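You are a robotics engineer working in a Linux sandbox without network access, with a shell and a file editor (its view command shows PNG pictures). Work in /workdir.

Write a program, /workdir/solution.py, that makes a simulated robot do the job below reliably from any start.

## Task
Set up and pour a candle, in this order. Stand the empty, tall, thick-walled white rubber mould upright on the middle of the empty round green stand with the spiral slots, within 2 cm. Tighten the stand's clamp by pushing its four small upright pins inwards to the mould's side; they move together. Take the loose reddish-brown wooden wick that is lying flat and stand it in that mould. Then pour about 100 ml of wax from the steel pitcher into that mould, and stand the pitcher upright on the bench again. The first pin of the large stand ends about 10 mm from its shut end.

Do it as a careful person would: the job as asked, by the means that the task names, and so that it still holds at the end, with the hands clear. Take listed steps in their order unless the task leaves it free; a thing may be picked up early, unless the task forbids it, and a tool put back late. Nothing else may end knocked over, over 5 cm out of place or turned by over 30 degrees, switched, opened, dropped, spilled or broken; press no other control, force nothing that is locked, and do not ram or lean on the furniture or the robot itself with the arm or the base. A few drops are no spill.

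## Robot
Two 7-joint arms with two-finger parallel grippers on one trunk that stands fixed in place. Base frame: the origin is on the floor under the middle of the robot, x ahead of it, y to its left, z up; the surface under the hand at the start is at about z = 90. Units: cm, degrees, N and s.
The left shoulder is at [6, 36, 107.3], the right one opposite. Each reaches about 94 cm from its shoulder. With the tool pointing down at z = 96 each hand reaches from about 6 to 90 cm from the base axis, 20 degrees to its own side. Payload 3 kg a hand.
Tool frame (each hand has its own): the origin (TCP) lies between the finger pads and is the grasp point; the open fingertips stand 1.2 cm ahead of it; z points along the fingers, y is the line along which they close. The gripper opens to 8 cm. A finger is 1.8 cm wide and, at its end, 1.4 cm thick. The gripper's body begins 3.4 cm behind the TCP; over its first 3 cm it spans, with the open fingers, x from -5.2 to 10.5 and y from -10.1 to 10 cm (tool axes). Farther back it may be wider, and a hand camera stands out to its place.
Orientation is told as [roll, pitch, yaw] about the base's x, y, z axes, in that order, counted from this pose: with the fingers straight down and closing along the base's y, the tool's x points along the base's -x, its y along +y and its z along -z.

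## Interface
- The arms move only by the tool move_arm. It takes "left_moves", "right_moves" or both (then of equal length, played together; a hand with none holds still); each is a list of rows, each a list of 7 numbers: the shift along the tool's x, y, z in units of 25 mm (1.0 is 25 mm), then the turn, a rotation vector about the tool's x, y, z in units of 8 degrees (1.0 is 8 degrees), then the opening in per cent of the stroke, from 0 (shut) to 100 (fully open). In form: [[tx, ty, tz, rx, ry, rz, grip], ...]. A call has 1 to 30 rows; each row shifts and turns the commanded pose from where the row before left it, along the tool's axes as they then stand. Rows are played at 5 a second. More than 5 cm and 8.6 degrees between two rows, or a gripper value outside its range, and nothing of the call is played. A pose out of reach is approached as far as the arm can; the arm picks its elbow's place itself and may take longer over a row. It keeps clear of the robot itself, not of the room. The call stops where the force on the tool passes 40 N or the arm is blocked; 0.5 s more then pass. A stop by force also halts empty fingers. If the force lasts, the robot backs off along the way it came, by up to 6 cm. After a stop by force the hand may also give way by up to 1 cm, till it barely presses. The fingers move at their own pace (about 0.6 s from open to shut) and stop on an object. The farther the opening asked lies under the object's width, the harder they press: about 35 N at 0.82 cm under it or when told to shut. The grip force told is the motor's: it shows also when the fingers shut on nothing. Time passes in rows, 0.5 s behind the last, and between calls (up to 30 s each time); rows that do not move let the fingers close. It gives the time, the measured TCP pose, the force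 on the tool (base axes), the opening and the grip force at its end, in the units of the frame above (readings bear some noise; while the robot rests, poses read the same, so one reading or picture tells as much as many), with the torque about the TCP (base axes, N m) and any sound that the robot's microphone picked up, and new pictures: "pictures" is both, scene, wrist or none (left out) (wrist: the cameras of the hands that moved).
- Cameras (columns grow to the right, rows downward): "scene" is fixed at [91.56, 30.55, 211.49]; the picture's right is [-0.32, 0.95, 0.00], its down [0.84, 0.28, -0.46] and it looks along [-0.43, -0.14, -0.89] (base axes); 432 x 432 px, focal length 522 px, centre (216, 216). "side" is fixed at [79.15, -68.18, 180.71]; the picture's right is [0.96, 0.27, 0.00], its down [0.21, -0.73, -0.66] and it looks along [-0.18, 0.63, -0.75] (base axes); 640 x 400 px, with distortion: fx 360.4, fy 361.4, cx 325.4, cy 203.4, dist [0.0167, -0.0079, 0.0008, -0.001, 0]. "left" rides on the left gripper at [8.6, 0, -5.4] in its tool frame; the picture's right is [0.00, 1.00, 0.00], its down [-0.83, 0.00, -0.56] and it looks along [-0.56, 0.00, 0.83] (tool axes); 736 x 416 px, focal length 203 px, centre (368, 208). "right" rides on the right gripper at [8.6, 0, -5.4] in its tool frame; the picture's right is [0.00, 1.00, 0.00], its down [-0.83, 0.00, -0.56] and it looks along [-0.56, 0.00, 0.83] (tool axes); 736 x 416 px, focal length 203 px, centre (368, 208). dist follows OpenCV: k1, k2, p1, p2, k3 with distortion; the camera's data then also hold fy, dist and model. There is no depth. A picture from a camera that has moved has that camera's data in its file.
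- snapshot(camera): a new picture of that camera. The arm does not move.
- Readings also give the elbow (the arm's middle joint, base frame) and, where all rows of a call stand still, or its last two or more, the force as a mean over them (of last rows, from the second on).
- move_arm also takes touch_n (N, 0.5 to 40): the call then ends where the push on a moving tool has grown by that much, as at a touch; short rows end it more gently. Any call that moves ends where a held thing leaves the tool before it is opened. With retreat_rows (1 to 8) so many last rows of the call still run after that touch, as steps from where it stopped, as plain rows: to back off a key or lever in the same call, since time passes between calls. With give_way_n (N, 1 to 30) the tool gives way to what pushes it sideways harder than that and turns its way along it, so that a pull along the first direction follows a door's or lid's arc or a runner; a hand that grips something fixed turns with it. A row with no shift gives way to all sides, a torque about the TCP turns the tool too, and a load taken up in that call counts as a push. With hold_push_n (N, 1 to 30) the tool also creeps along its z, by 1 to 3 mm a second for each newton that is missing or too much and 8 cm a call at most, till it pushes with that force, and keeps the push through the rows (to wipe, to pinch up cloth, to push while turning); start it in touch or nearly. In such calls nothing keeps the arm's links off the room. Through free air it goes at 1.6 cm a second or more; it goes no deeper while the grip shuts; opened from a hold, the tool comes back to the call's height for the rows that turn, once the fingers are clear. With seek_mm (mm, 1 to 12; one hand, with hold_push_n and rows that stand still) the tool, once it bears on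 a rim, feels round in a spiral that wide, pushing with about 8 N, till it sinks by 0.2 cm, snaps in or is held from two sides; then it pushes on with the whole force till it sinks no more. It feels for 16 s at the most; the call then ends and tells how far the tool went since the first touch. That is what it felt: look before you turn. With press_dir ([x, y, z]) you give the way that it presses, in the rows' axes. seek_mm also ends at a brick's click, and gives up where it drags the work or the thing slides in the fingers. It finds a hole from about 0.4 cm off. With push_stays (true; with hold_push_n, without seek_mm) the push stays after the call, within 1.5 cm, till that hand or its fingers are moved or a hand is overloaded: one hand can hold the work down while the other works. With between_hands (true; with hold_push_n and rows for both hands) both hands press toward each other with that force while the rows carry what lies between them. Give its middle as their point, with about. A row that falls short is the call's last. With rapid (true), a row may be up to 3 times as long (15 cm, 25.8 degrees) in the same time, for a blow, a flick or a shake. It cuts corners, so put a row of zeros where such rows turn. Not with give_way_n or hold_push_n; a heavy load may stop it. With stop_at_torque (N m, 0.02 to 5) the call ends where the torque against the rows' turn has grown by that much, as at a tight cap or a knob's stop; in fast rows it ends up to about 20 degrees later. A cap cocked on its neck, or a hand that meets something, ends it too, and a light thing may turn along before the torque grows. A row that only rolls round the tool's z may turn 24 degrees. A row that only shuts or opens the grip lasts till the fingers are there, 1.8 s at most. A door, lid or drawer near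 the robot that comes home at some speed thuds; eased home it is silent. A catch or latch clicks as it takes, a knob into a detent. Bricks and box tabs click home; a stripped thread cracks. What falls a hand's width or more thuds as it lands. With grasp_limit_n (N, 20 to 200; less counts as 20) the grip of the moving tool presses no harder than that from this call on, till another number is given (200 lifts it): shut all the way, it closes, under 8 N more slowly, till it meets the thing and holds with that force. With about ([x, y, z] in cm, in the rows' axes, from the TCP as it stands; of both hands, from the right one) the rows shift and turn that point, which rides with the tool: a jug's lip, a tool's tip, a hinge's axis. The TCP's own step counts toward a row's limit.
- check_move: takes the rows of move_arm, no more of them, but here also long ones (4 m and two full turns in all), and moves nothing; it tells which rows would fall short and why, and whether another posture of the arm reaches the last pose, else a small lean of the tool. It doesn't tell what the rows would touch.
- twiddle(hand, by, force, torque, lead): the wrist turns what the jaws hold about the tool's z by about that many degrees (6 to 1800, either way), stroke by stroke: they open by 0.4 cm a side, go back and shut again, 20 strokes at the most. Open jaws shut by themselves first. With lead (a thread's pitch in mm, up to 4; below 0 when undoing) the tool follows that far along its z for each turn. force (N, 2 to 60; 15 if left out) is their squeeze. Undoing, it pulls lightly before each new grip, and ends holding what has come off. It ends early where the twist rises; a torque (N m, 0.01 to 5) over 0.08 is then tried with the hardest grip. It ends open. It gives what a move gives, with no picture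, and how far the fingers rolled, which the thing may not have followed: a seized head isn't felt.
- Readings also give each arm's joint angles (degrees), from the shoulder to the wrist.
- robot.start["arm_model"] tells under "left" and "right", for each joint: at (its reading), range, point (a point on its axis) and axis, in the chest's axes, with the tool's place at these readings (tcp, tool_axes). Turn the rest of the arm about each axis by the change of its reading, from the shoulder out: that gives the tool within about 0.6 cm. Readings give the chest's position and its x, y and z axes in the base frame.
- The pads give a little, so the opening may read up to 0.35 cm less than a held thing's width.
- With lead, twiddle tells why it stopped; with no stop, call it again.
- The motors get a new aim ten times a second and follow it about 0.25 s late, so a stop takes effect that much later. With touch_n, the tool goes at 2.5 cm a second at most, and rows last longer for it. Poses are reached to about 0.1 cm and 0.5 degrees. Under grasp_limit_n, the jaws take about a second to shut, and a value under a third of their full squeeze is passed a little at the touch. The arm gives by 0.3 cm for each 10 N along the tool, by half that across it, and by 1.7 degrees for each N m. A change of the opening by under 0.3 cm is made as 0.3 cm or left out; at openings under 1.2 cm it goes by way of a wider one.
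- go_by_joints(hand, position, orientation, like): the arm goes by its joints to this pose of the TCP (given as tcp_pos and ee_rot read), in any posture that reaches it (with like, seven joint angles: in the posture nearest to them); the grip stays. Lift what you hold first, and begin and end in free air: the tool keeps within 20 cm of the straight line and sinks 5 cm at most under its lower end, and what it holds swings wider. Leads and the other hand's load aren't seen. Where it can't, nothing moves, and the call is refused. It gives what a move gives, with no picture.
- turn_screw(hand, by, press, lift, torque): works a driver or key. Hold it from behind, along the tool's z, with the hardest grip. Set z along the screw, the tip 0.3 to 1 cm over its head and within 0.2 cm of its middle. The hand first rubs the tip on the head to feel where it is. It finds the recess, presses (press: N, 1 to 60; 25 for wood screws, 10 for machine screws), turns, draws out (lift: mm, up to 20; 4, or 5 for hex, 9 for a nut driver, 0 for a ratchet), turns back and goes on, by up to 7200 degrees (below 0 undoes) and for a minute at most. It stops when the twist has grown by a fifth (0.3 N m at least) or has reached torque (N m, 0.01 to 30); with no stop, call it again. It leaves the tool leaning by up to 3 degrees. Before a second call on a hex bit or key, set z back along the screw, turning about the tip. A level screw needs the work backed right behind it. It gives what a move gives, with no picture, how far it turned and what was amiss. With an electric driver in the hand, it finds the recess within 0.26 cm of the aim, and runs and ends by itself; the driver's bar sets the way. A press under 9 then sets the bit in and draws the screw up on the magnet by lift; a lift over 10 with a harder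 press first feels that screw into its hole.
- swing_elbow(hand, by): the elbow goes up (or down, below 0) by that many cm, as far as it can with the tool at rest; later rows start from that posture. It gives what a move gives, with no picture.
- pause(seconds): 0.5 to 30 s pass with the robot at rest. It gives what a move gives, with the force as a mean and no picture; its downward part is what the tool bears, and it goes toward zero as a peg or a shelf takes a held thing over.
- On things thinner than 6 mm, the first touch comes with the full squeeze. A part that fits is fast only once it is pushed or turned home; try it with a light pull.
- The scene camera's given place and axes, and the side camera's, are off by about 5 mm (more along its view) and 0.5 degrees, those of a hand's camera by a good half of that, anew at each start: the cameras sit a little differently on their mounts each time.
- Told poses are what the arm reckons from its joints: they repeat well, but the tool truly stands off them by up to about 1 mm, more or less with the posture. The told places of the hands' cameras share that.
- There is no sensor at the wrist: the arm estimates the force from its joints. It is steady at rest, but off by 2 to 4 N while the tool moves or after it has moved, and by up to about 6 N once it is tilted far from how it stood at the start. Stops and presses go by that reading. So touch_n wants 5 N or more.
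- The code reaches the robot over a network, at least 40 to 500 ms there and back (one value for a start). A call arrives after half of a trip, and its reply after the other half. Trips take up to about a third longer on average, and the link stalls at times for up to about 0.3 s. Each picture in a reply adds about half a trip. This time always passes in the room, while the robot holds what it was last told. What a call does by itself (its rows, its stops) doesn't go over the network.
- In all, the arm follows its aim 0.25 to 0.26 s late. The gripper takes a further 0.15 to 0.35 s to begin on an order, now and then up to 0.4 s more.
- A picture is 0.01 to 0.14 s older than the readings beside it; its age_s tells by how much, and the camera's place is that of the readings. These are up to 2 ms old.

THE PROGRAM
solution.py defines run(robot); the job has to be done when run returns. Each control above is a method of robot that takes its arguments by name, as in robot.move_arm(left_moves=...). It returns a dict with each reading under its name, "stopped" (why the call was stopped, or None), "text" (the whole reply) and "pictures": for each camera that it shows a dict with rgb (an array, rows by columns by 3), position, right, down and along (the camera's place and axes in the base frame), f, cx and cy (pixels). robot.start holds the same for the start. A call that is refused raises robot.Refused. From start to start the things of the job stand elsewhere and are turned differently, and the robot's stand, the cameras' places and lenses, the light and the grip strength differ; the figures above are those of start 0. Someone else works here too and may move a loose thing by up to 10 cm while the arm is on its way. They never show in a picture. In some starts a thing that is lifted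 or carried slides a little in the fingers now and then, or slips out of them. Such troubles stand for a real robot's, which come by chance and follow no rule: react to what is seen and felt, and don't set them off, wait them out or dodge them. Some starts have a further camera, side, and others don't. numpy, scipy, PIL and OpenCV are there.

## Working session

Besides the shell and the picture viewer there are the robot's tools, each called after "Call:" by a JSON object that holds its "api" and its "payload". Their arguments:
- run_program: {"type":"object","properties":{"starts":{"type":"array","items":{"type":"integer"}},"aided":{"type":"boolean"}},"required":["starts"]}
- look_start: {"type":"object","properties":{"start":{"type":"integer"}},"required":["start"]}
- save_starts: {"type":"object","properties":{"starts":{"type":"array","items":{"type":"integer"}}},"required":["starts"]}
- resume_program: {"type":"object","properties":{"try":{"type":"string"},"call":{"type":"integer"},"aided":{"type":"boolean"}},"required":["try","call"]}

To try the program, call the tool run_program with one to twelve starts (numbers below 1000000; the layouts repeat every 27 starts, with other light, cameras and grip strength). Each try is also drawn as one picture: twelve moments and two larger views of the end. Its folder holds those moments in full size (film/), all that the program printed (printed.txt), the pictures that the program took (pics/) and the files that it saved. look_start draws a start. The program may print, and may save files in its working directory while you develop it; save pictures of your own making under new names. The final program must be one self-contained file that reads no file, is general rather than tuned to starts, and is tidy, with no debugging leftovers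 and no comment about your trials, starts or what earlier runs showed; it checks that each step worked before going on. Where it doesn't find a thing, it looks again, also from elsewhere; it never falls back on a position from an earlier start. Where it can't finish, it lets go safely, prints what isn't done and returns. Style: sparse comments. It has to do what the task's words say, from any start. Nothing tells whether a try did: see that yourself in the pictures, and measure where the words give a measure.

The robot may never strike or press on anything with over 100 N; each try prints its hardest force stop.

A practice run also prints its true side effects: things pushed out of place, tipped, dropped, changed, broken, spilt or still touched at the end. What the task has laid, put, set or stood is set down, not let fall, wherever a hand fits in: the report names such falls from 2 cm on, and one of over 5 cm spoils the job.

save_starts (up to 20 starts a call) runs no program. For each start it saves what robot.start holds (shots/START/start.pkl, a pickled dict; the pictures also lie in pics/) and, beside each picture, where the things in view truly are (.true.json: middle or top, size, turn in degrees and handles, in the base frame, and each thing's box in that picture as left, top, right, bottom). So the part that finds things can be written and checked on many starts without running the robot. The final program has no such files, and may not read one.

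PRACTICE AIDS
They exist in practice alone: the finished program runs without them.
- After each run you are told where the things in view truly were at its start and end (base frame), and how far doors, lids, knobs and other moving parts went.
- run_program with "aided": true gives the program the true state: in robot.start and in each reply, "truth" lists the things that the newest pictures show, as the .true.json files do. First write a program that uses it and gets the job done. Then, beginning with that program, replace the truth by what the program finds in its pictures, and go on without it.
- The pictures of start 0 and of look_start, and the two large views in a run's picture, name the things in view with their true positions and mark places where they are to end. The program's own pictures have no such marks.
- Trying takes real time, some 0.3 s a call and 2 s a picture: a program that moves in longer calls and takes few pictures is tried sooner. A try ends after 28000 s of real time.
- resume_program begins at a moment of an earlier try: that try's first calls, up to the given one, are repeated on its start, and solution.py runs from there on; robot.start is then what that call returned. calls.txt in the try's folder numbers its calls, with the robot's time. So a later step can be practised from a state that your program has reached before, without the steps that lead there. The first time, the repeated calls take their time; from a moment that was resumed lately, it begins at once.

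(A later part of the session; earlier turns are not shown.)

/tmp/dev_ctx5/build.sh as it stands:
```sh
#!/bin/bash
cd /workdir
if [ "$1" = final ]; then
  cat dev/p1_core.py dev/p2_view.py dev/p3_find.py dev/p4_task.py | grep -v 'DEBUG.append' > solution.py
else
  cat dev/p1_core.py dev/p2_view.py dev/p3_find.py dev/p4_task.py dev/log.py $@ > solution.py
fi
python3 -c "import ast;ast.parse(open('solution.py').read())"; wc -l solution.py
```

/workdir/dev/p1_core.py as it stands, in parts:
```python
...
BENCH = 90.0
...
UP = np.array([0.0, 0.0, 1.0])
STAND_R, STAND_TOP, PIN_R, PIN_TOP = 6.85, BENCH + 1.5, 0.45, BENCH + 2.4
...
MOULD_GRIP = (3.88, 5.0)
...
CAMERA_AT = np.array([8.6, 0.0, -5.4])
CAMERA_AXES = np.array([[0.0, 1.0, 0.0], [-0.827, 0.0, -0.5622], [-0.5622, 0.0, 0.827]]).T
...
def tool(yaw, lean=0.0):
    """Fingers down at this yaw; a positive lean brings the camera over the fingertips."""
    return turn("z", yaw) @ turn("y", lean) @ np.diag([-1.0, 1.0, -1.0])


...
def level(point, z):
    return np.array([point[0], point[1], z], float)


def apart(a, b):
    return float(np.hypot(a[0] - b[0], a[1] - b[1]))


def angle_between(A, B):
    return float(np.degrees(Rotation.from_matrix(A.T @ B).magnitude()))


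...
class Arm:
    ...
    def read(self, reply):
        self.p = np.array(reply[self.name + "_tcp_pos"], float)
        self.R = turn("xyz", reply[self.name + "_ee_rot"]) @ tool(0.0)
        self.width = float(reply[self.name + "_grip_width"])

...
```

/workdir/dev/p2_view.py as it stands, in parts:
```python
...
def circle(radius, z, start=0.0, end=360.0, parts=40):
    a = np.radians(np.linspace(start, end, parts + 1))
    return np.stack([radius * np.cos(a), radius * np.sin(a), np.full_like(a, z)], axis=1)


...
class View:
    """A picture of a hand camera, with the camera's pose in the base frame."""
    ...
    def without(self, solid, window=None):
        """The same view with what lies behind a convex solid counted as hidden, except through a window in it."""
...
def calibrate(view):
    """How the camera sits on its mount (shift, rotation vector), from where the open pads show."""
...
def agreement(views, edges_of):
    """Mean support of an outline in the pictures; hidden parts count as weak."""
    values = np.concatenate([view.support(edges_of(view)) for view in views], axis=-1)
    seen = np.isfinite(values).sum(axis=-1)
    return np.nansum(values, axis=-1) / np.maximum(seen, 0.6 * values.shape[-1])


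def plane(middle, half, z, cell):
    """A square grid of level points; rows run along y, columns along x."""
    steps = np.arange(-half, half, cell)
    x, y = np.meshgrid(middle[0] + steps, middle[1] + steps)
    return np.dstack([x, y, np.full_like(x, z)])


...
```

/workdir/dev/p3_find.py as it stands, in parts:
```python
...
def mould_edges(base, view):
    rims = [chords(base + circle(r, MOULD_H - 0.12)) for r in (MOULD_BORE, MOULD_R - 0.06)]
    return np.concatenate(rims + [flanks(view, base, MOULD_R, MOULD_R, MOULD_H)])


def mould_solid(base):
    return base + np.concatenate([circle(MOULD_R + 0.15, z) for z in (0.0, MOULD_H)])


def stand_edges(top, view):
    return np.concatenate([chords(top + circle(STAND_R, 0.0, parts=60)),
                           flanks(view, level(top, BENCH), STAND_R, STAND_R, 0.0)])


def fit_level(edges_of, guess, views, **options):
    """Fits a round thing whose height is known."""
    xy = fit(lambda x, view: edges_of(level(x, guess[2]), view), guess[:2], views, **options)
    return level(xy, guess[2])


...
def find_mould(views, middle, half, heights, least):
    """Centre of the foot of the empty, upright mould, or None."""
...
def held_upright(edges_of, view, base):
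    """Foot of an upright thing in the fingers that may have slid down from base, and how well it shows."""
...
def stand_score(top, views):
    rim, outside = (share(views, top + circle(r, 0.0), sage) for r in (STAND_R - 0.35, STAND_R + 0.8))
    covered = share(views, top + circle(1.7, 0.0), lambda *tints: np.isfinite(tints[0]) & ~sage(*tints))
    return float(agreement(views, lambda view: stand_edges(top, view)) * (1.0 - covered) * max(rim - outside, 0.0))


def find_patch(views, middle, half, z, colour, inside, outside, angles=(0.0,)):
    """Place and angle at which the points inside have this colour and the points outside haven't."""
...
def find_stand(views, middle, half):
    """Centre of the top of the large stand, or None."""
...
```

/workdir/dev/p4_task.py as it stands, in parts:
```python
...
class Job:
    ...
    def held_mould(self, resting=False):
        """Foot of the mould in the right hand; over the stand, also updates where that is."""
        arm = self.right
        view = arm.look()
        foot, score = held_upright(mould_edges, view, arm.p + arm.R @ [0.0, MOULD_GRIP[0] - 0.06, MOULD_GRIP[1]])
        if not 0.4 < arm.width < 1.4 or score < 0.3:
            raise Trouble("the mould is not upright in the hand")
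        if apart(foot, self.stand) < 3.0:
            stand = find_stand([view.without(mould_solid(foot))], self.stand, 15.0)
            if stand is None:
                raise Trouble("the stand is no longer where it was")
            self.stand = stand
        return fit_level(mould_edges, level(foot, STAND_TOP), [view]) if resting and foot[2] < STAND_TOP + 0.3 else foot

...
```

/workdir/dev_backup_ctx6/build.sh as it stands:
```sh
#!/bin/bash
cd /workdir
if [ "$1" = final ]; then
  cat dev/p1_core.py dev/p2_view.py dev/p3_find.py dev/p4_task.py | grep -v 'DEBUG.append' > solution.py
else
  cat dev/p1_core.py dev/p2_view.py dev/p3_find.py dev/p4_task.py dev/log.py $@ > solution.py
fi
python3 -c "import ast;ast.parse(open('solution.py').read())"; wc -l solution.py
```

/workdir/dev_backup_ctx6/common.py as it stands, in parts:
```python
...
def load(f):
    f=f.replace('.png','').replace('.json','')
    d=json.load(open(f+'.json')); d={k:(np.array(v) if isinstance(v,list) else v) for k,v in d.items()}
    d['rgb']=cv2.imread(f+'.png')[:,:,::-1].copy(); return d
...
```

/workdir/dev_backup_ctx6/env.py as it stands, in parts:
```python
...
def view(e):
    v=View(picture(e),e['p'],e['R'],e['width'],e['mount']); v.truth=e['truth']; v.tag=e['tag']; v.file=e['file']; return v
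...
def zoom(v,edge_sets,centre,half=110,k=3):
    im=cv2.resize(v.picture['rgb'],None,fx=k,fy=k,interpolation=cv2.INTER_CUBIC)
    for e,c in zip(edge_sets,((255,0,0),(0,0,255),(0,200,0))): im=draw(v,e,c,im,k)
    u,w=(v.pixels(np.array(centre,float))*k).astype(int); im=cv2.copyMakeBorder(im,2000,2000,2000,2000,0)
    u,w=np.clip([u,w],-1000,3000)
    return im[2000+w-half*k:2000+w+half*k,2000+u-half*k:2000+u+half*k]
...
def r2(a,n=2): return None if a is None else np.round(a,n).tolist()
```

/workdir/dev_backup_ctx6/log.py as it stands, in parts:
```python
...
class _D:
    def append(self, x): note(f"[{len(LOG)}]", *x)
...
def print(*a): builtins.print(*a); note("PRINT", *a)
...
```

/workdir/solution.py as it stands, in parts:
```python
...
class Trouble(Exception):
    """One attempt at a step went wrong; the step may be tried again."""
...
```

```bash
cd /workdir; python3 dev/levels.py '035_*'; awk '{printf "%s:%s%s ", $1, $2, substr($4,1,2)} END{print ""}' runs/035_start64/calls.txt
```

```text
1:0.1sn 2:0.3sn 3:2.8mo 4:2.8ch 5:5.2mo 6:5.2sn 7:6.1mo 8:6.1sn 9:10.0mo 10:10.1sn 11:10.2ch 12:14.0mo 13:14.0sn 14:18.6mo 15:18.7sn 16:22.4mo 17:22.5sn 18:23.7mo 19:24.5mo 20:25.6mo 21:25.7sn 22:28.8mo 23:28.9sn 24:30.1mo 25:30.2sn 26:31.1mo 27:31.1sn 28:32.9mo 29:33.0sn 30:33.9mo 31:34.6mo 32:36.2mo 33:36.3sn 34:37.2mo 35:37.9mo 36:39.4mo 37:39.4sn 38:40.7mo 39:42.1mo 40:42.1sn 41:43.6mo 42:43.7sn 43:47.9mo 44:48.0sn 45:49.2mo 46:50.0mo 47:50.9mo 48:51.0sn 49:52.0mo 50:52.1sn 51:53.4mo 52:53.4sn 53:55.1mo 54:55.1sn 55:56.1mo 56:56.9mo 57:58.4mo 58:58.4sn 59:59.3mo 60:60.1mo 61:61.6mo 62:61.7sn 63:63.0mo 64:64.3mo 65:64.4sn 66:65.8mo 67:65.9sn 68:70.0mo 69:70.1sn 70:71.3mo 71:72.1mo 72:73.0mo 73:73.1sn 74:74.2mo 75:74.2sn 76:75.6mo 77:75.7sn 78:77.3mo 79:77.3sn 80:78.2mo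 81:79.0mo 82:80.3mo 83:80.4sn 84:81.3mo 85:82.0mo 86:83.6mo 87:83.6sn 88:84.9mo 89:86.3mo 90:86.3sn 91:91.3mo 92:91.3sn 93:95.7mo 94:97.7mo 95:99.7mo 96:99.7sn 97:100.7mo 98:107.2mo 99:108.0mo 100:108.0sn 101:108.2ch 102:111.0mo 103:111.0sn 104:111.3ch 105:112.0mo 106:115.2mo 107:116.5mo 108:117.7mo 109:118.5mo 110:119.6mo 111:122.4mo 112:127.9mo 113:128.0sn 114:128.1sn 115:130.1mo 116:131.3mo 117:132.7mo 118:133.6mo 119:135.8mo 120:139.5mo 121:146.1mo 122:147.2mo 123:149.0mo 124:149.0sn 125:149.1sn 126:150.1mo 127:153.2mo 128:155.3mo 129:156.5mo 130:158.0mo 131:158.1sn 132:158.2sn 133:161.9mo 134:163.6mo 135:163.7sn 136:163.9ch 137:165.3mo 138:165.3sn 139:168.6mo 140:168.7sn 141:173.0mo 142:173.0sn 143:175.1mo 144:175.8mo 145:177.2mo 146:177.2sn 147:184.1mo 148:185.1mo 149:185.1sn 150:188.8mo 151:188.9sn 152:190.9mo 153:191.0sn 154:192.0mo 155:192.0sn 156:193.1mo 157:193.1sn 158:194.1mo 159:194.2sn 160:195.2mo 161:195.2sn 162:196.2mo 163:196.3sn 164:197.5mo 165:197.6sn 166:198.6mo 167:198.6sn 168:199.6mo 169:199.7sn 170:200.7mo 171:200.7sn 172:201.7mo 173:201.8sn 174:202.8mo 175:202.8sn 176:203.8mo 177:203.9sn 178:204.9mo 179:204.9sn 180:205.9mo 181:206.0sn 182:207.0mo 183:207.1sn 184:208.1mo 185:208.1sn 186:209.1mo 187:209.2sn 188:210.2mo 189:210.2sn 190:211.7pa 191:211.7sn 192:213.1pa 193:213.1sn 194:214.5pa 195:214.6sn 196:215.4mo 197:215.4sn 198:216.2mo 199:216.3sn 200:217.1mo 201:217.1sn 202:218.5pa 203:218.6sn 204:219.4mo 205:219.4sn 206:220.2mo 207:220.3sn 208:221.1mo 209:221.2sn 210:222.6pa 211:222.6sn 212:225.4mo 213:225.4sn 214:229.1mo 215:233.6mo 216:236.0mo 217:237.2mo 218:238.8mo 219:238.8sn 220:242.3mo 221:244.0mo 222:244.1sn 
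```

View /workdir/view/a.png

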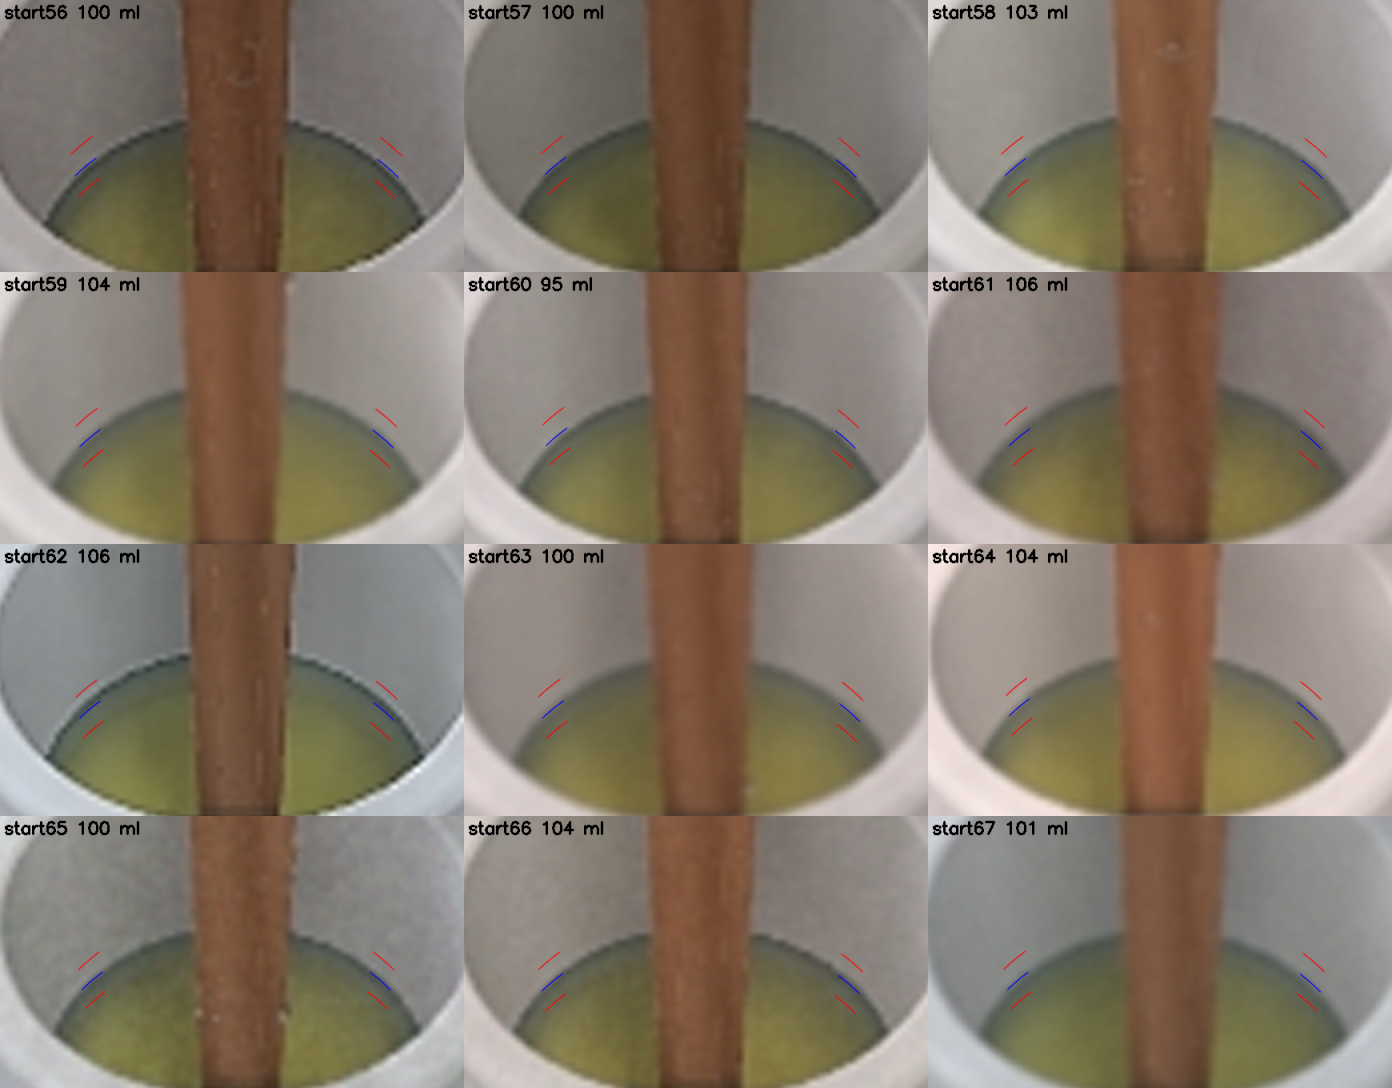

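```bash
cd /workdir; cat > /tmp/a.py <<'E'
exec(open('/workdir/dev/env.py').read())
import json
from PIL import Image
run='/workdir/runs/035_start64'
fs=sorted(glob.glob(run+'/pics/*_right.json'))
def V(f,w,mount):
    c=json.load(open(f)); c['rgb']=np.array(Image.open(f[:-5]+'.png').convert('RGB'))
    A=np.array([c['right'],c['down'],c['along']]).T; U,_,Vt=np.linalg.svd(A); R=U@Vt@CAMERA_AXES.T
    return View(c,np.array(c['position'])-R@CAMERA_AT,R,w,mount)
m=calibrate(V(fs[1],7.99,np.zeros(6))); print('mount',r2(m[:3]),r2(np.degrees(m[3:])))
S=np.array([55,5,STAND_TOP]); tiles=[]
for f in fs[2:33]:
    v=V(f,3.2,m)
    if apart(v.p,S)>6: continue
    if v.p[2]>101.5:
        mo=find_mould([v],S,14.0,(STAND_TOP,),0.45); st=None if mo is None else find_stand([v.without(mould_solid(mo))],mo,10.0)
        print(os.path.basename(f),'above',r2(v.p),r2(mo),r2(st),None if st is None else r2(mo-st))
        if st is not None and len(tiles)<1: tiles.append(zoom(v,[mould_edges(mo,v),stand_edges(st,v)],mo+3*UP,half=110,k=3))
    else:
        v=V(f,0.8,m); foot,sc=held_upright(mould_edges,v,v.p+v.R@[0,MOULD_GRIP[0]-.06,MOULD_GRIP[1]])
        st=find_stand([v.without(mould_solid(foot))],S,15.0)
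        print(os.path.basename(f),'held',r2(v.p),r2(foot),round(sc,2),r2(st),r2(fit_level(mould_edges,level(foot,STAND_TOP),[v])))
        if v.p[2]<96.7 and len(tiles)==1 : tiles.append(zoom(v,[mould_edges(foot,v),stand_edges(st,v)],foot+3*UP,half=110,k=3))
Image.fromarray(np.hstack(tiles)).save('/workdir/view/a.png')
E
python3 /tmp/a.py
```

```text
mount [0.18, -0.22, -0.13] [-0.06, 0.0, 0.22]
011_right.json above [55.26, -0.32, 103.58] None None None
028_right.json held [54.95, 1.09, 99.37] [54.98, 4.92, 94.41] 0.62 [55.01, 5.09, 91.5] [54.99, 4.92, 91.5]
030_right.json held [54.95, 1.18, 97.14] [54.98, 5.01, 92.17] 0.6 [54.71, 5.04, 91.5] [54.98, 5.0, 91.5]
032_right.json held [54.73, 1.23, 97.18] [54.77, 5.06, 92.2] 0.61 [54.73, 5.1, 91.5] [54.75, 5.05, 91.5]
034_right.json held [54.72, 1.3, 96.57] [54.76, 5.15, 91.61] 0.61 [54.76, 5.17, 91.5] [54.79, 5.18, 91.5]
039_right.json held [54.95, 1.29, 96.59] [54.99, 5.14, 91.63] 0.6 [55.07, 5.24, 91.5] [55.03, 5.18, 91.5]
044_right.json held [54.69, 1.32, 96.57] [54.73, 5.17, 91.61] 0.59 [55.08, 5.25, 91.5] [54.76, 5.2, 91.5]
047_right.json above [54.7, 1.33, 102.55] [54.8, 5.22, 91.5] [55.12, 5.25, 91.5] [-0.32, -0.04, 0.0]
049_right.json above [54.86, 1.35, 103.98] [54.84, 5.25, 91.5] [55.14, 5.26, 91.5] [-0.3, -0.01, 0.0]
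052_right.json held [54.83, 1.38, 96.54] [54.72, 5.17, 91.63] 0.6 [55.07, 5.27, 91.5] [54.76, 5.22, 91.5]
056_right.json held [54.87, 1.4, 99.4] [54.84, 5.21, 94.39] 0.6 [55.14, 5.3, 91.5] [54.83, 5.19, 91.5]
058_right.json held [55.15, 1.44, 99.33] [55.18, 5.27, 94.33] 0.6 [55.14, 5.28, 91.5] [55.19, 5.26, 91.5]
061_right.json held [55.09, 1.42, 97.24] [55.12, 5.25, 92.24] 0.59 [55.12, 5.29, 91.5] [55.1, 5.22, 91.5]
063_right.json held [55.14, 1.45, 96.57] [55.15, 5.3, 91.59] 0.6 [55.11, 5.37, 91.5] [55.2, 5.32, 91.5]
068_right.json held [55.03, 1.5, 96.56] [55.04, 5.35, 91.6] 0.59 [55.12, 5.38, 91.5] [55.07, 5.38, 91.5]
072_right.json held [54.83, 1.47, 96.57] [54.84, 5.32, 91.6] 0.6 [55.15, 5.4, 91.5] [54.88, 5.34, 91.5]
076_right.json above [54.81, 1.57, 102.55] [54.91, 5.36, 91.5] [55.19, 5.4, 91.5] [-0.28, -0.05, 0.0]
078_right.json above [54.81, 1.49, 104.03] [54.93, 5.4, 91.5] [55.21, 5.43, 91.5] [-0.28, -0.03, 0.0]
081_right.json held [54.91, 1.5, 96.59] [54.87, 5.32, 91.63] 0.63 [54.9, 5.41, 91.5] [54.91, 5.36, 91.5]
085_right.json held [54.84, 1.51, 99.34] [54.83, 5.31, 94.32] 0.58 [55.15, 5.42, 91.5] [54.82, 5.29, 91.5]
087_right.json held [55.16, 1.61, 99.32] [55.17, 5.44, 94.31] 0.62 [55.2, 5.48, 91.5] [55.15, 5.4, 91.5]
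090_right.json held [55.2, 1.58, 97.32] [55.22, 5.4, 92.31] 0.63 [55.17, 5.44, 91.5] [55.19, 5.38, 91.5]
092_right.json held [55.27, 1.68, 96.6] [55.26, 5.52, 91.62] 0.59 [55.0, 5.48, 91.5] [55.31, 5.55, 91.5]
096_right.json held [55.07, 1.54, 96.6] [55.06, 5.39, 91.61] 0.6 [55.14, 5.49, 91.5] [55.1, 5.41, 91.5]
101_right.json held [55.11, 1.6, 96.6] [55.1, 5.45, 91.63] 0.6 [55.15, 5.5, 91.5] [55.15, 5.48, 91.5]
104_right.json above [55.16, 1.68, 102.57] [55.18, 5.43, 91.5] [55.2, 5.49, 91.5] [-0.02, -0.06, 0.0]
```

View /workdir/view/a.png

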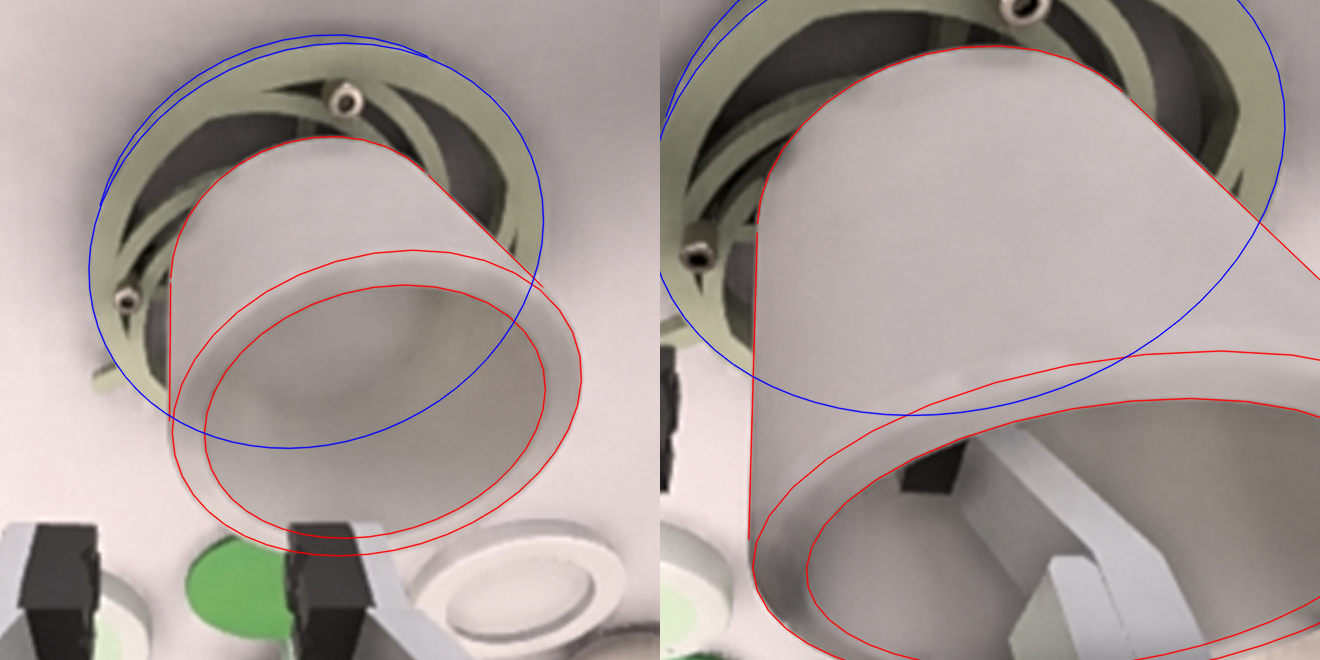

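```bash
cd /workdir; cat > /tmp/b.py <<'E'
exec(open('/workdir/dev/env.py').read())
import json
from PIL import Image
from multiprocessing import Pool
def V(f,w,mount):
    c=json.load(open(f)); c['rgb']=np.array(Image.open(f[:-5]+'.png').convert('RGB'))
    A=np.array([c['right'],c['down'],c['along']]).T; U,_,Vt=np.linalg.svd(A); R=U@Vt@CAMERA_AXES.T
    return View(c,np.array(c['position'])-R@CAMERA_AT,R,w,mount)
def new_stand(views, middle, half):
    plate = np.concatenate([circle(1.9, 0.0), circle(STAND_R - 0.3, 0.0, parts=120)])
    spot, _ = find_patch(views, middle, half, STAND_TOP, sage, plate, circle(STAND_R + 0.5, 0.0, parts=120))
    shifts = plane(np.zeros(3), 0.6, 0.0, 0.04).reshape(-1, 3)
    spot = spot + shifts[agreement(views, lambda view: stand_edges(spot, view) + shifts[:, None, None]).argmax()]
    top = fit_level(stand_edges, spot, views)
    return top if stand_score(top, views) > 0.25 else None
def one(run):
    cv2.setNumThreads(1)
    fs=sorted(glob.glob(run+'/pics/*_right.json')); m=calibrate(V(fs[1],7.99,np.zeros(6)))
    S=None; out=[]; pend=[]
    for f in fs[2:36]:
        v=V(f,0.8,m)
        if S is None:
            S=find_stand([V(f,8.0,m)],np.array([55,-2,BENCH]),24.); continue
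        if apart(v.p+[0,3.9,0],S)>1.5 or angle_between(v.R,tool(0))>3: continue
        if v.p[2]>101.5:
            v=V(f,3.2,m); mo=find_mould([v],S,14.0,(STAND_TOP,),0.45)
            if mo is None: continue
            w=[v.without(mould_solid(mo))]; a,b=find_stand(w,mo,10.0),new_stand(w,mo,10.)
            out+=[(run[-2:],os.path.basename(f)[:3],'above',a-b,b-b)]+[(run[-2:],n,'held',p-b,q-b) for n,p,q in pend]; pend=[]
        else:
            foot,sc=held_upright(mould_edges,v,v.p+v.R@[0,MOULD_GRIP[0]-.06,MOULD_GRIP[1]])
            w=[v.without(mould_solid(foot))]; a,b=find_stand(w,S,15.),new_stand(w,S,15.)
            pend.append((os.path.basename(f)[:3],a,b))
    return out
with Pool(4) as P: res=sum(P.map(one,sorted(glob.glob('/workdir/runs/03[45]_*'))),[])
for kind in ('above','held'):
    r=[x for x in res if x[2]==kind]; A=np.array([x[3][:2] for x in r]); B=np.array([x[4][:2] for x in r])
    print(kind,len(r),'old',r2(A.mean(0),3),r2(A.std(0),3),r2(np.abs(A).max(0)),'new',r2(B.mean(0),3),r2(B.std(0),3),r2(np.abs(B).max(0)))
for x in res:
    if abs(x[3][0])>0.16 or abs(x[4][0])>0.16 or np.abs(x[3]-x[4]).max()>0.05: print(x[:3],r2(x[3][:2]),r2(x[4][:2]))
E
time python3 /tmp/b.py
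```

```text
above 30 old [0.415, 0.136] [0.055, 0.057] [0.51, 0.29] new [0.0, 0.0] [0.0, 0.0] [0.0, 0.0]
held 111 old [0.386, 0.099] [0.097, 0.069] [0.52, 0.26] new [0.299, 0.07] [0.177, 0.09] [0.52, 0.26]
('44', '047', 'above') [0.46, 0.12] [0.0, 0.0]
('44', '039', 'held') [0.52, 0.12] [0.07, -0.03]
('44', '041', 'held') [0.51, 0.13] [0.51, 0.13]
('44', '043', 'held') [0.5, 0.12] [0.5, 0.12]
('45', '035', 'above') [0.48, 0.13] [0.0, 0.0]
('45', '027', 'held') [0.5, 0.1] [0.03, -0.13]
('45', '029', 'held') [0.48, 0.09] [0.48, 0.09]
('45', '031', 'held') [0.48, 0.12] [0.48, 0.12]
('46', '045', 'above') [0.48, 0.12] [0.0, 0.0]
('46', '031', 'held') [0.51, 0.04] [0.2, -0.05]
('46', '034', 'held') [0.5, 0.03] [0.5, 0.03]
('46', '036', 'held') [0.52, 0.12] [0.52, 0.12]
('46', '041', 'held') [0.51, 0.12] [0.51, 0.12]
('47', '037', 'above') [0.45, 0.18] [0.0, 0.0]
('47', '029', 'held') [0.45, 0.16] [0.45, 0.16]
('47', '031', 'held') [0.47, 0.16] [0.47, 0.16]
('47', '033', 'held') [0.45, 0.19] [0.45, 0.19]
('48', '047', 'above') [0.5, 0.25] [0.0, 0.0]
('48', '029', 'held') [0.4, 0.15] [0.06, 0.08]
('48', '031', 'held') [0.41, 0.17] [-0.05, -0.03]
('48', '033', 'held') [0.44, 0.2] [0.44, 0.2]
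('48', '038', 'held') [0.43, 0.22] [0.43, 0.22]
('48', '043', 'held') [0.21, 0.17] [0.47, 0.26]
('48', '049', 'above') [0.42, 0.13] [0.0, 0.0]
('48', '067', 'above') [0.35, 0.11] [0.0, 0.0]
('48', '052', 'held') [0.1, 0.13] [0.37, 0.11]
('48', '056', 'held') [0.37, 0.1] [0.02, 0.02]
('48', '059', 'held') [0.36, 0.09] [-0.15, -0.14]
('48', '061', 'held') [0.35, 0.12] [0.35, 0.12]
('48', '063', 'held') [0.14, 0.14] [0.36, 0.12]
('49', '045', 'above') [0.47, 0.13] [0.0, 0.0]
('49', '028', 'held') [0.48, 0.11] [0.47, 0.11]
('49', '030', 'held') [0.45, 0.11] [0.46, 0.11]
('49', '032', 'held') [0.47, 0.16] [0.47, 0.15]
('49', '037', 'held') [0.46, 0.16] [0.47, 0.15]
('49', '042', 'held') [0.49, 0.16] [0.49, 0.16]
('50', '038', 'above') [0.34, 0.08] [0.0, 0.0]
('50', '028', 'held') [0.33, 0.05] [0.33, 0.05]
('50', '030', 'held') [0.35, 0.06] [0.35, 0.06]
('50', '032', 'held') [0.34, 0.06] [0.34, 0.06]
('50', '034', 'held') [0.36, 0.08] [0.36, 0.08]
('51', '041', 'above') [0.36, 0.07] [0.0, 0.0]
('51', '033', 'held') [0.31, 0.05] [0.0, 0.04]
('51', '035', 'held') [0.31, 0.02] [0.31, 0.02]
('51', '037', 'held') [0.33, 0.06] [0.33, 0.06]
('52', '040', 'above') [0.35, 0.11] [0.0, 0.0]
('52', '028', 'held') [0.35, 0.08] [0.35, 0.08]
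('52', '030', 'held') [0.38, 0.07] [0.07, 0.02]
('52', '032', 'held') [0.36, 0.07] [0.09, 0.03]
('52', '034', 'held') [0.39, 0.06] [0.39, 0.06]
('52', '036', 'held') [0.36, 0.08] [0.36, 0.08]
('53', '036', 'above') [0.45, 0.13] [0.0, 0.0]
('53', '028', 'held') [0.41, 0.14] [0.01, -0.04]
('53', '030', 'held') [0.43, 0.13] [0.03, -0.03]
('53', '032', 'held') [0.42, 0.18] [0.42, 0.18]
('54', '048', 'above') [0.48, 0.13] [0.0, 0.0]
('54', '027', 'held') [0.44, 0.04] [0.13, -0.01]
('54', '029', 'held') [0.44, 0.06] [0.44, 0.06]
('54', '031', 'held') [0.44, 0.05] [0.44, 0.05]
('54', '033', 'held') [0.43, 0.05] [0.43, 0.05]
('54', '036', 'held') [0.46, 0.06] [0.46, 0.06]
('54', '040', 'held') [0.47, 0.09] [0.47, 0.09]
('54', '045', 'held') [0.5, 0.13] [0.5, 0.13]
('55', '042', 'above') [0.39, 0.08] [0.0, 0.0]
('55', '032', 'held') [0.4, 0.0] [0.08, -0.07]
('55', '034', 'held') [0.42, 0.03] [0.42, 0.03]
('55', '036', 'held') [0.42, 0.03] [0.42, 0.03]
('55', '038', 'held') [0.41, 0.08] [0.41, 0.08]
('56', '041', 'above') [0.38, 0.15] [0.0, 0.0]
('56', '027', 'held') [0.35, 0.06] [0.35, 0.06]
('56', '029', 'held') [0.36, 0.08] [0.36, 0.08]
('56', '031', 'held') [0.36, 0.1] [0.36, 0.1]
('56', '033', 'held') [0.36, 0.09] [0.36, 0.09]
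('56', '038', 'held') [0.36, 0.16] [0.36, 0.15]
('57', '040', 'above') [0.43, 0.16] [0.0, 0.0]
('57', '032', 'held') [0.4, 0.1] [0.4, 0.1]
('57', '034', 'held') [0.45, 0.09] [-0.01, -0.05]
('57', '036', 'held') [0.47, 0.14] [0.47, 0.14]
('58', '036', 'above') [0.34, 0.12] [0.0, 0.0]
('58', '028', 'held') [0.32, 0.03] [0.02, -0.04]
('58', '030', 'held') [0.34, 0.03] [0.34, 0.03]
('58', '032', 'held') [0.38, 0.07] [0.38, 0.07]
('59', '036', 'above') [0.42, 0.21] [0.0, 0.0]
('59', '028', 'held') [0.41, 0.23] [0.11, 0.09]
('59', '030', 'held') [0.43, 0.22] [0.43, 0.22]
('59', '032', 'held') [0.42, 0.26] [0.42, 0.26]
('60', '040', 'above') [0.44, 0.23] [0.0, 0.0]
('60', '028', 'held') [0.44, 0.19] [0.0, -0.09]
('60', '030', 'held') [0.44, 0.19] [0.44, 0.19]
('60', '032', 'held') [0.46, 0.21] [0.46, 0.21]
('60', '034', 'held') [0.44, 0.17] [0.43, 0.17]
('60', '037', 'held') [0.43, 0.24] [0.43, 0.24]
('61', '036', 'above') [0.35, 0.11] [0.0, 0.0]
('61', '028', 'held') [0.35, 0.04] [-0.1, -0.13]
('61', '030', 'held') [0.32, 0.09] [0.32, 0.09]
('61', '032', 'held') [0.33, 0.1] [0.33, 0.1]
('62', '036', 'above') [0.36, 0.08] [0.0, 0.0]
('62', '028', 'held') [0.33, 0.06] [0.33, 0.06]
('62', '030', 'held') [0.32, 0.06] [0.32, 0.06]
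('62', '032', 'held') [0.35, 0.08] [0.35, 0.08]
('63', '036', 'above') [0.42, 0.2] [0.0, 0.0]
('63', '028', 'held') [0.38, 0.15] [-0.08, -0.0]
('63', '030', 'held') [0.4, 0.15] [0.4, 0.15]
('63', '032', 'held') [0.38, 0.18] [0.38, 0.18]
('64', '047', 'above') [0.35, 0.06] [0.0, 0.0]
('64', '028', 'held') [0.23, -0.11] [-0.01, -0.14]
('64', '030', 'held') [0.18, -0.1] [-0.07, -0.15]
('64', '032', 'held') [-0.04, -0.1] [0.21, -0.08]
('64', '034', 'held') [-0.02, -0.02] [0.25, -0.0]
('64', '039', 'held') [0.29, 0.05] [0.29, 0.05]
('64', '044', 'held') [0.3, 0.06] [0.04, 0.03]
('64', '049', 'above') [0.35, 0.05] [0.0, 0.0]
('64', '076', 'above') [0.51, 0.16] [0.0, 0.0]
('64', '052', 'held') [0.39, 0.02] [0.39, 0.02]
('64', '056', 'held') [0.46, 0.05] [0.15, 0.01]
('64', '058', 'held') [0.47, 0.04] [0.46, 0.04]
('64', '061', 'held') [0.45, 0.04] [0.45, 0.04]
('64', '063', 'held') [0.43, 0.12] [0.43, 0.12]
('64', '068', 'held') [0.44, 0.14] [0.2, 0.13]
('64', '072', 'held') [0.47, 0.16] [0.47, 0.16]
('64', '078', 'above') [0.48, 0.29] [0.0, 0.0]
('64', '104', 'above') [0.47, 0.2] [0.0, 0.0]
('64', '081', 'held') [0.17, 0.11] [0.45, 0.12]
('64', '085', 'held') [0.42, 0.13] [0.15, 0.11]
('64', '087', 'held') [0.25, 0.12] [0.22, 0.16]
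('64', '090', 'held') [0.43, 0.14] [0.43, 0.14]
('64', '092', 'held') [0.27, 0.18] [0.42, 0.17]
('64', '096', 'held') [0.4, 0.19] [0.15, 0.17]
('64', '101', 'held') [0.42, 0.21] [0.16, 0.21]
('65', '036', 'above') [0.38, 0.07] [0.0, 0.0]
('65', '028', 'held') [0.33, 0.01] [0.05, -0.08]
('65', '030', 'held') [0.33, 0.06] [0.33, 0.06]
('65', '032', 'held') [0.34, 0.07] [0.34, 0.07]
('66', '035', 'above') [0.36, 0.09] [0.0, 0.0]
('66', '027', 'held') [0.37, -0.01] [0.04, -0.08]
('66', '029', 'held') [0.35, -0.0] [0.35, -0.0]
('66', '031', 'held') [0.39, 0.01] [0.39, 0.01]
('67', '038', 'above') [0.43, 0.12] [0.0, 0.0]
('67', '029', 'held') [0.43, 0.08] [0.11, 0.01]
('67', '032', 'held') [0.45, 0.1] [0.13, -0.0]
('67', '034', 'held') [0.45, 0.14] [0.07, -0.07]
real	0m28.592s
user	0m51.023s
sys	0m2.230s
```

```bash
cd /workdir; python3 - <<'E'
s=open('/tmp/b.py').read()
a=s.index('def new_stand'); 
s=s[:a]+'''
def one(run):
    cv2.setNumThreads(1)
    fs=sorted(glob.glob(run+'/pics/*_right.json')); m=calibrate(V(fs[1],7.99,np.zeros(6)))
    S=None; out=[]; pend=[]; top=False
    for f in fs[2:36]:
        v=V(f,0.8,m)
        if S is None:
            S=find_stand([V(f,8.0,m)],np.array([55,-2,BENCH]),24.); continue
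        if not top and angle_between(v.R,tool(-90,25))<3:
            S=find_stand([V(f,8.0,m)],S,14.); top=True; continue
        if apart(v.p+[0,3.9,0],S)>1.5 or angle_between(v.R,tool(0))>3: continue
        if v.p[2]>101.5:
            v=V(f,3.2,m); mo=find_mould([v],S,14.0,(STAND_TOP,),0.45)
            if mo is None: continue
            w=[v.without(mould_solid(mo))]; b=find_stand(w,mo,10.0); c=fit_level(stand_edges,S,w); S=b
            out+=[(run[-2:],os.path.basename(f)[:3],'above',b-b,c-b)]+[(run[-2:],n,'held',p-b,q-b) for n,p,q in pend]; pend=[]
        else:
            foot,sc=held_upright(mould_edges,v,v.p+v.R@[0,MOULD_GRIP[0]-.06,MOULD_GRIP[1]])
            w=[v.without(mould_solid(foot))]; a=find_stand(w,S,15.)
            S=fit_level(stand_edges,S,w) if apart(a,S)<0.6 else a
            pend.append((os.path.basename(f)[:3],a,S))
    return out
with Pool(4) as P: res=sum(P.map(one,sorted(glob.glob('/workdir/runs/03[245]_*'))),[])
for kind in ('above','held'):
    r=[x for x in res if x[2]==kind]; A=np.array([x[3][:2] for x in r]); B=np.array([x[4][:2] for x in r])
    print(kind,len(r),'old',r2(A.mean(0),3),r2(A.std(0),3),r2(np.abs(A).max(0)),'new',r2(B.mean(0),3),r2(B.std(0),3),r2(np.abs(B).max(0)))
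for x in res:
    if abs(x[3][0])>0.14 or abs(x[4][0])>0.14: print(x[:3],r2(x[3][:2]),r2(x[4][:2]))
'''
open('/tmp/b2.py','w').write(s)
E
python3 /tmp/b2.py | head -40
```

```text
above 40 old [0.0, 0.0] [0.0, 0.0] [0.0, 0.0] new [-0.0, -0.0] [0.0, 0.0] [0.0, 0.0]
held 146 old [-0.044, -0.034] [0.095, 0.042] [0.4, 0.17] new [-0.014, -0.034] [0.037, 0.04] [0.16, 0.17]
('37', '039', 'held') [-0.27, 0.04] [-0.03, 0.02]
('37', '044', 'held') [-0.27, 0.07] [-0.04, 0.04]
('45', '031', 'held') [-0.27, 0.02] [0.0, -0.01]
('47', '033', 'held') [-0.23, 0.02] [-0.01, 0.0]
('48', '038', 'held') [-0.32, -0.02] [-0.07, -0.03]
('48', '052', 'held') [-0.25, 0.02] [0.02, -0.0]
('49', '037', 'held') [-0.22, 0.05] [-0.0, 0.02]
('55', '038', 'held') [-0.24, 0.0] [0.02, -0.0]
('60', '030', 'held') [-0.19, -0.06] [-0.0, -0.04]
('60', '037', 'held') [-0.26, 0.02] [-0.01, 0.01]
('64', '030', 'held') [-0.16, -0.17] [-0.16, -0.17]
('64', '032', 'held') [-0.4, -0.16] [-0.14, -0.14]
('64', '044', 'held') [-0.31, -0.03] [-0.05, -0.0]
('64', '061', 'held') [-0.28, -0.12] [-0.07, -0.12]
('64', '063', 'held') [-0.26, -0.04] [-0.08, -0.04]
('64', '068', 'held') [-0.33, -0.02] [-0.07, -0.02]
('64', '072', 'held') [-0.3, -0.02] [-0.04, -0.0]
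('64', '081', 'held') [-0.28, -0.08] [-0.01, -0.08]
('64', '096', 'held') [-0.32, -0.04] [-0.07, -0.01]
```

```bash
cd /workdir; cp solution.py dev/final_v3.py; python3 - <<'E'
f='dev/p4_task.py'; s=open(f).read()
a='''            stand = find_stand([view.without(mould_solid(foot))], self.stand, 15.0)
            if stand is None:
                raise Trouble("the stand is no longer where it was")
            self.stand = stand
'''
b='''            past = [view.without(mould_solid(foot))]
            stand = find_stand(past, self.stand, 15.0)
            if stand is None:
                raise Trouble("the stand is no longer where it was")
            # A half-hidden rim fits best from where it was last seen.
            self.stand = fit_level(stand_edges, self.stand, past) if apart(stand, self.stand) < 0.6 else stand
'''
assert s.count(a)==1; open(f,'w').write(s.replace(a,b))
E
dev/build.sh final; python3 /tmp/lint.py; diff dev/final_v3.py solution.py
```

```text
1322 solution.py
unused local sage light
undefined []
869c869,870
<             stand = find_stand([view.without(mould_solid(foot))], self.stand, 15.0)
---
>             past = [view.without(mould_solid(foot))]
>             stand = find_stand(past, self.stand, 15.0)
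872c873,874
<             self.stand = stand
---
>             # A half-hidden rim fits best from where it was last seen.
>             self.stand = fit_level(stand_edges, self.stand, past) if apart(stand, self.stand) < 0.6 else stand
```

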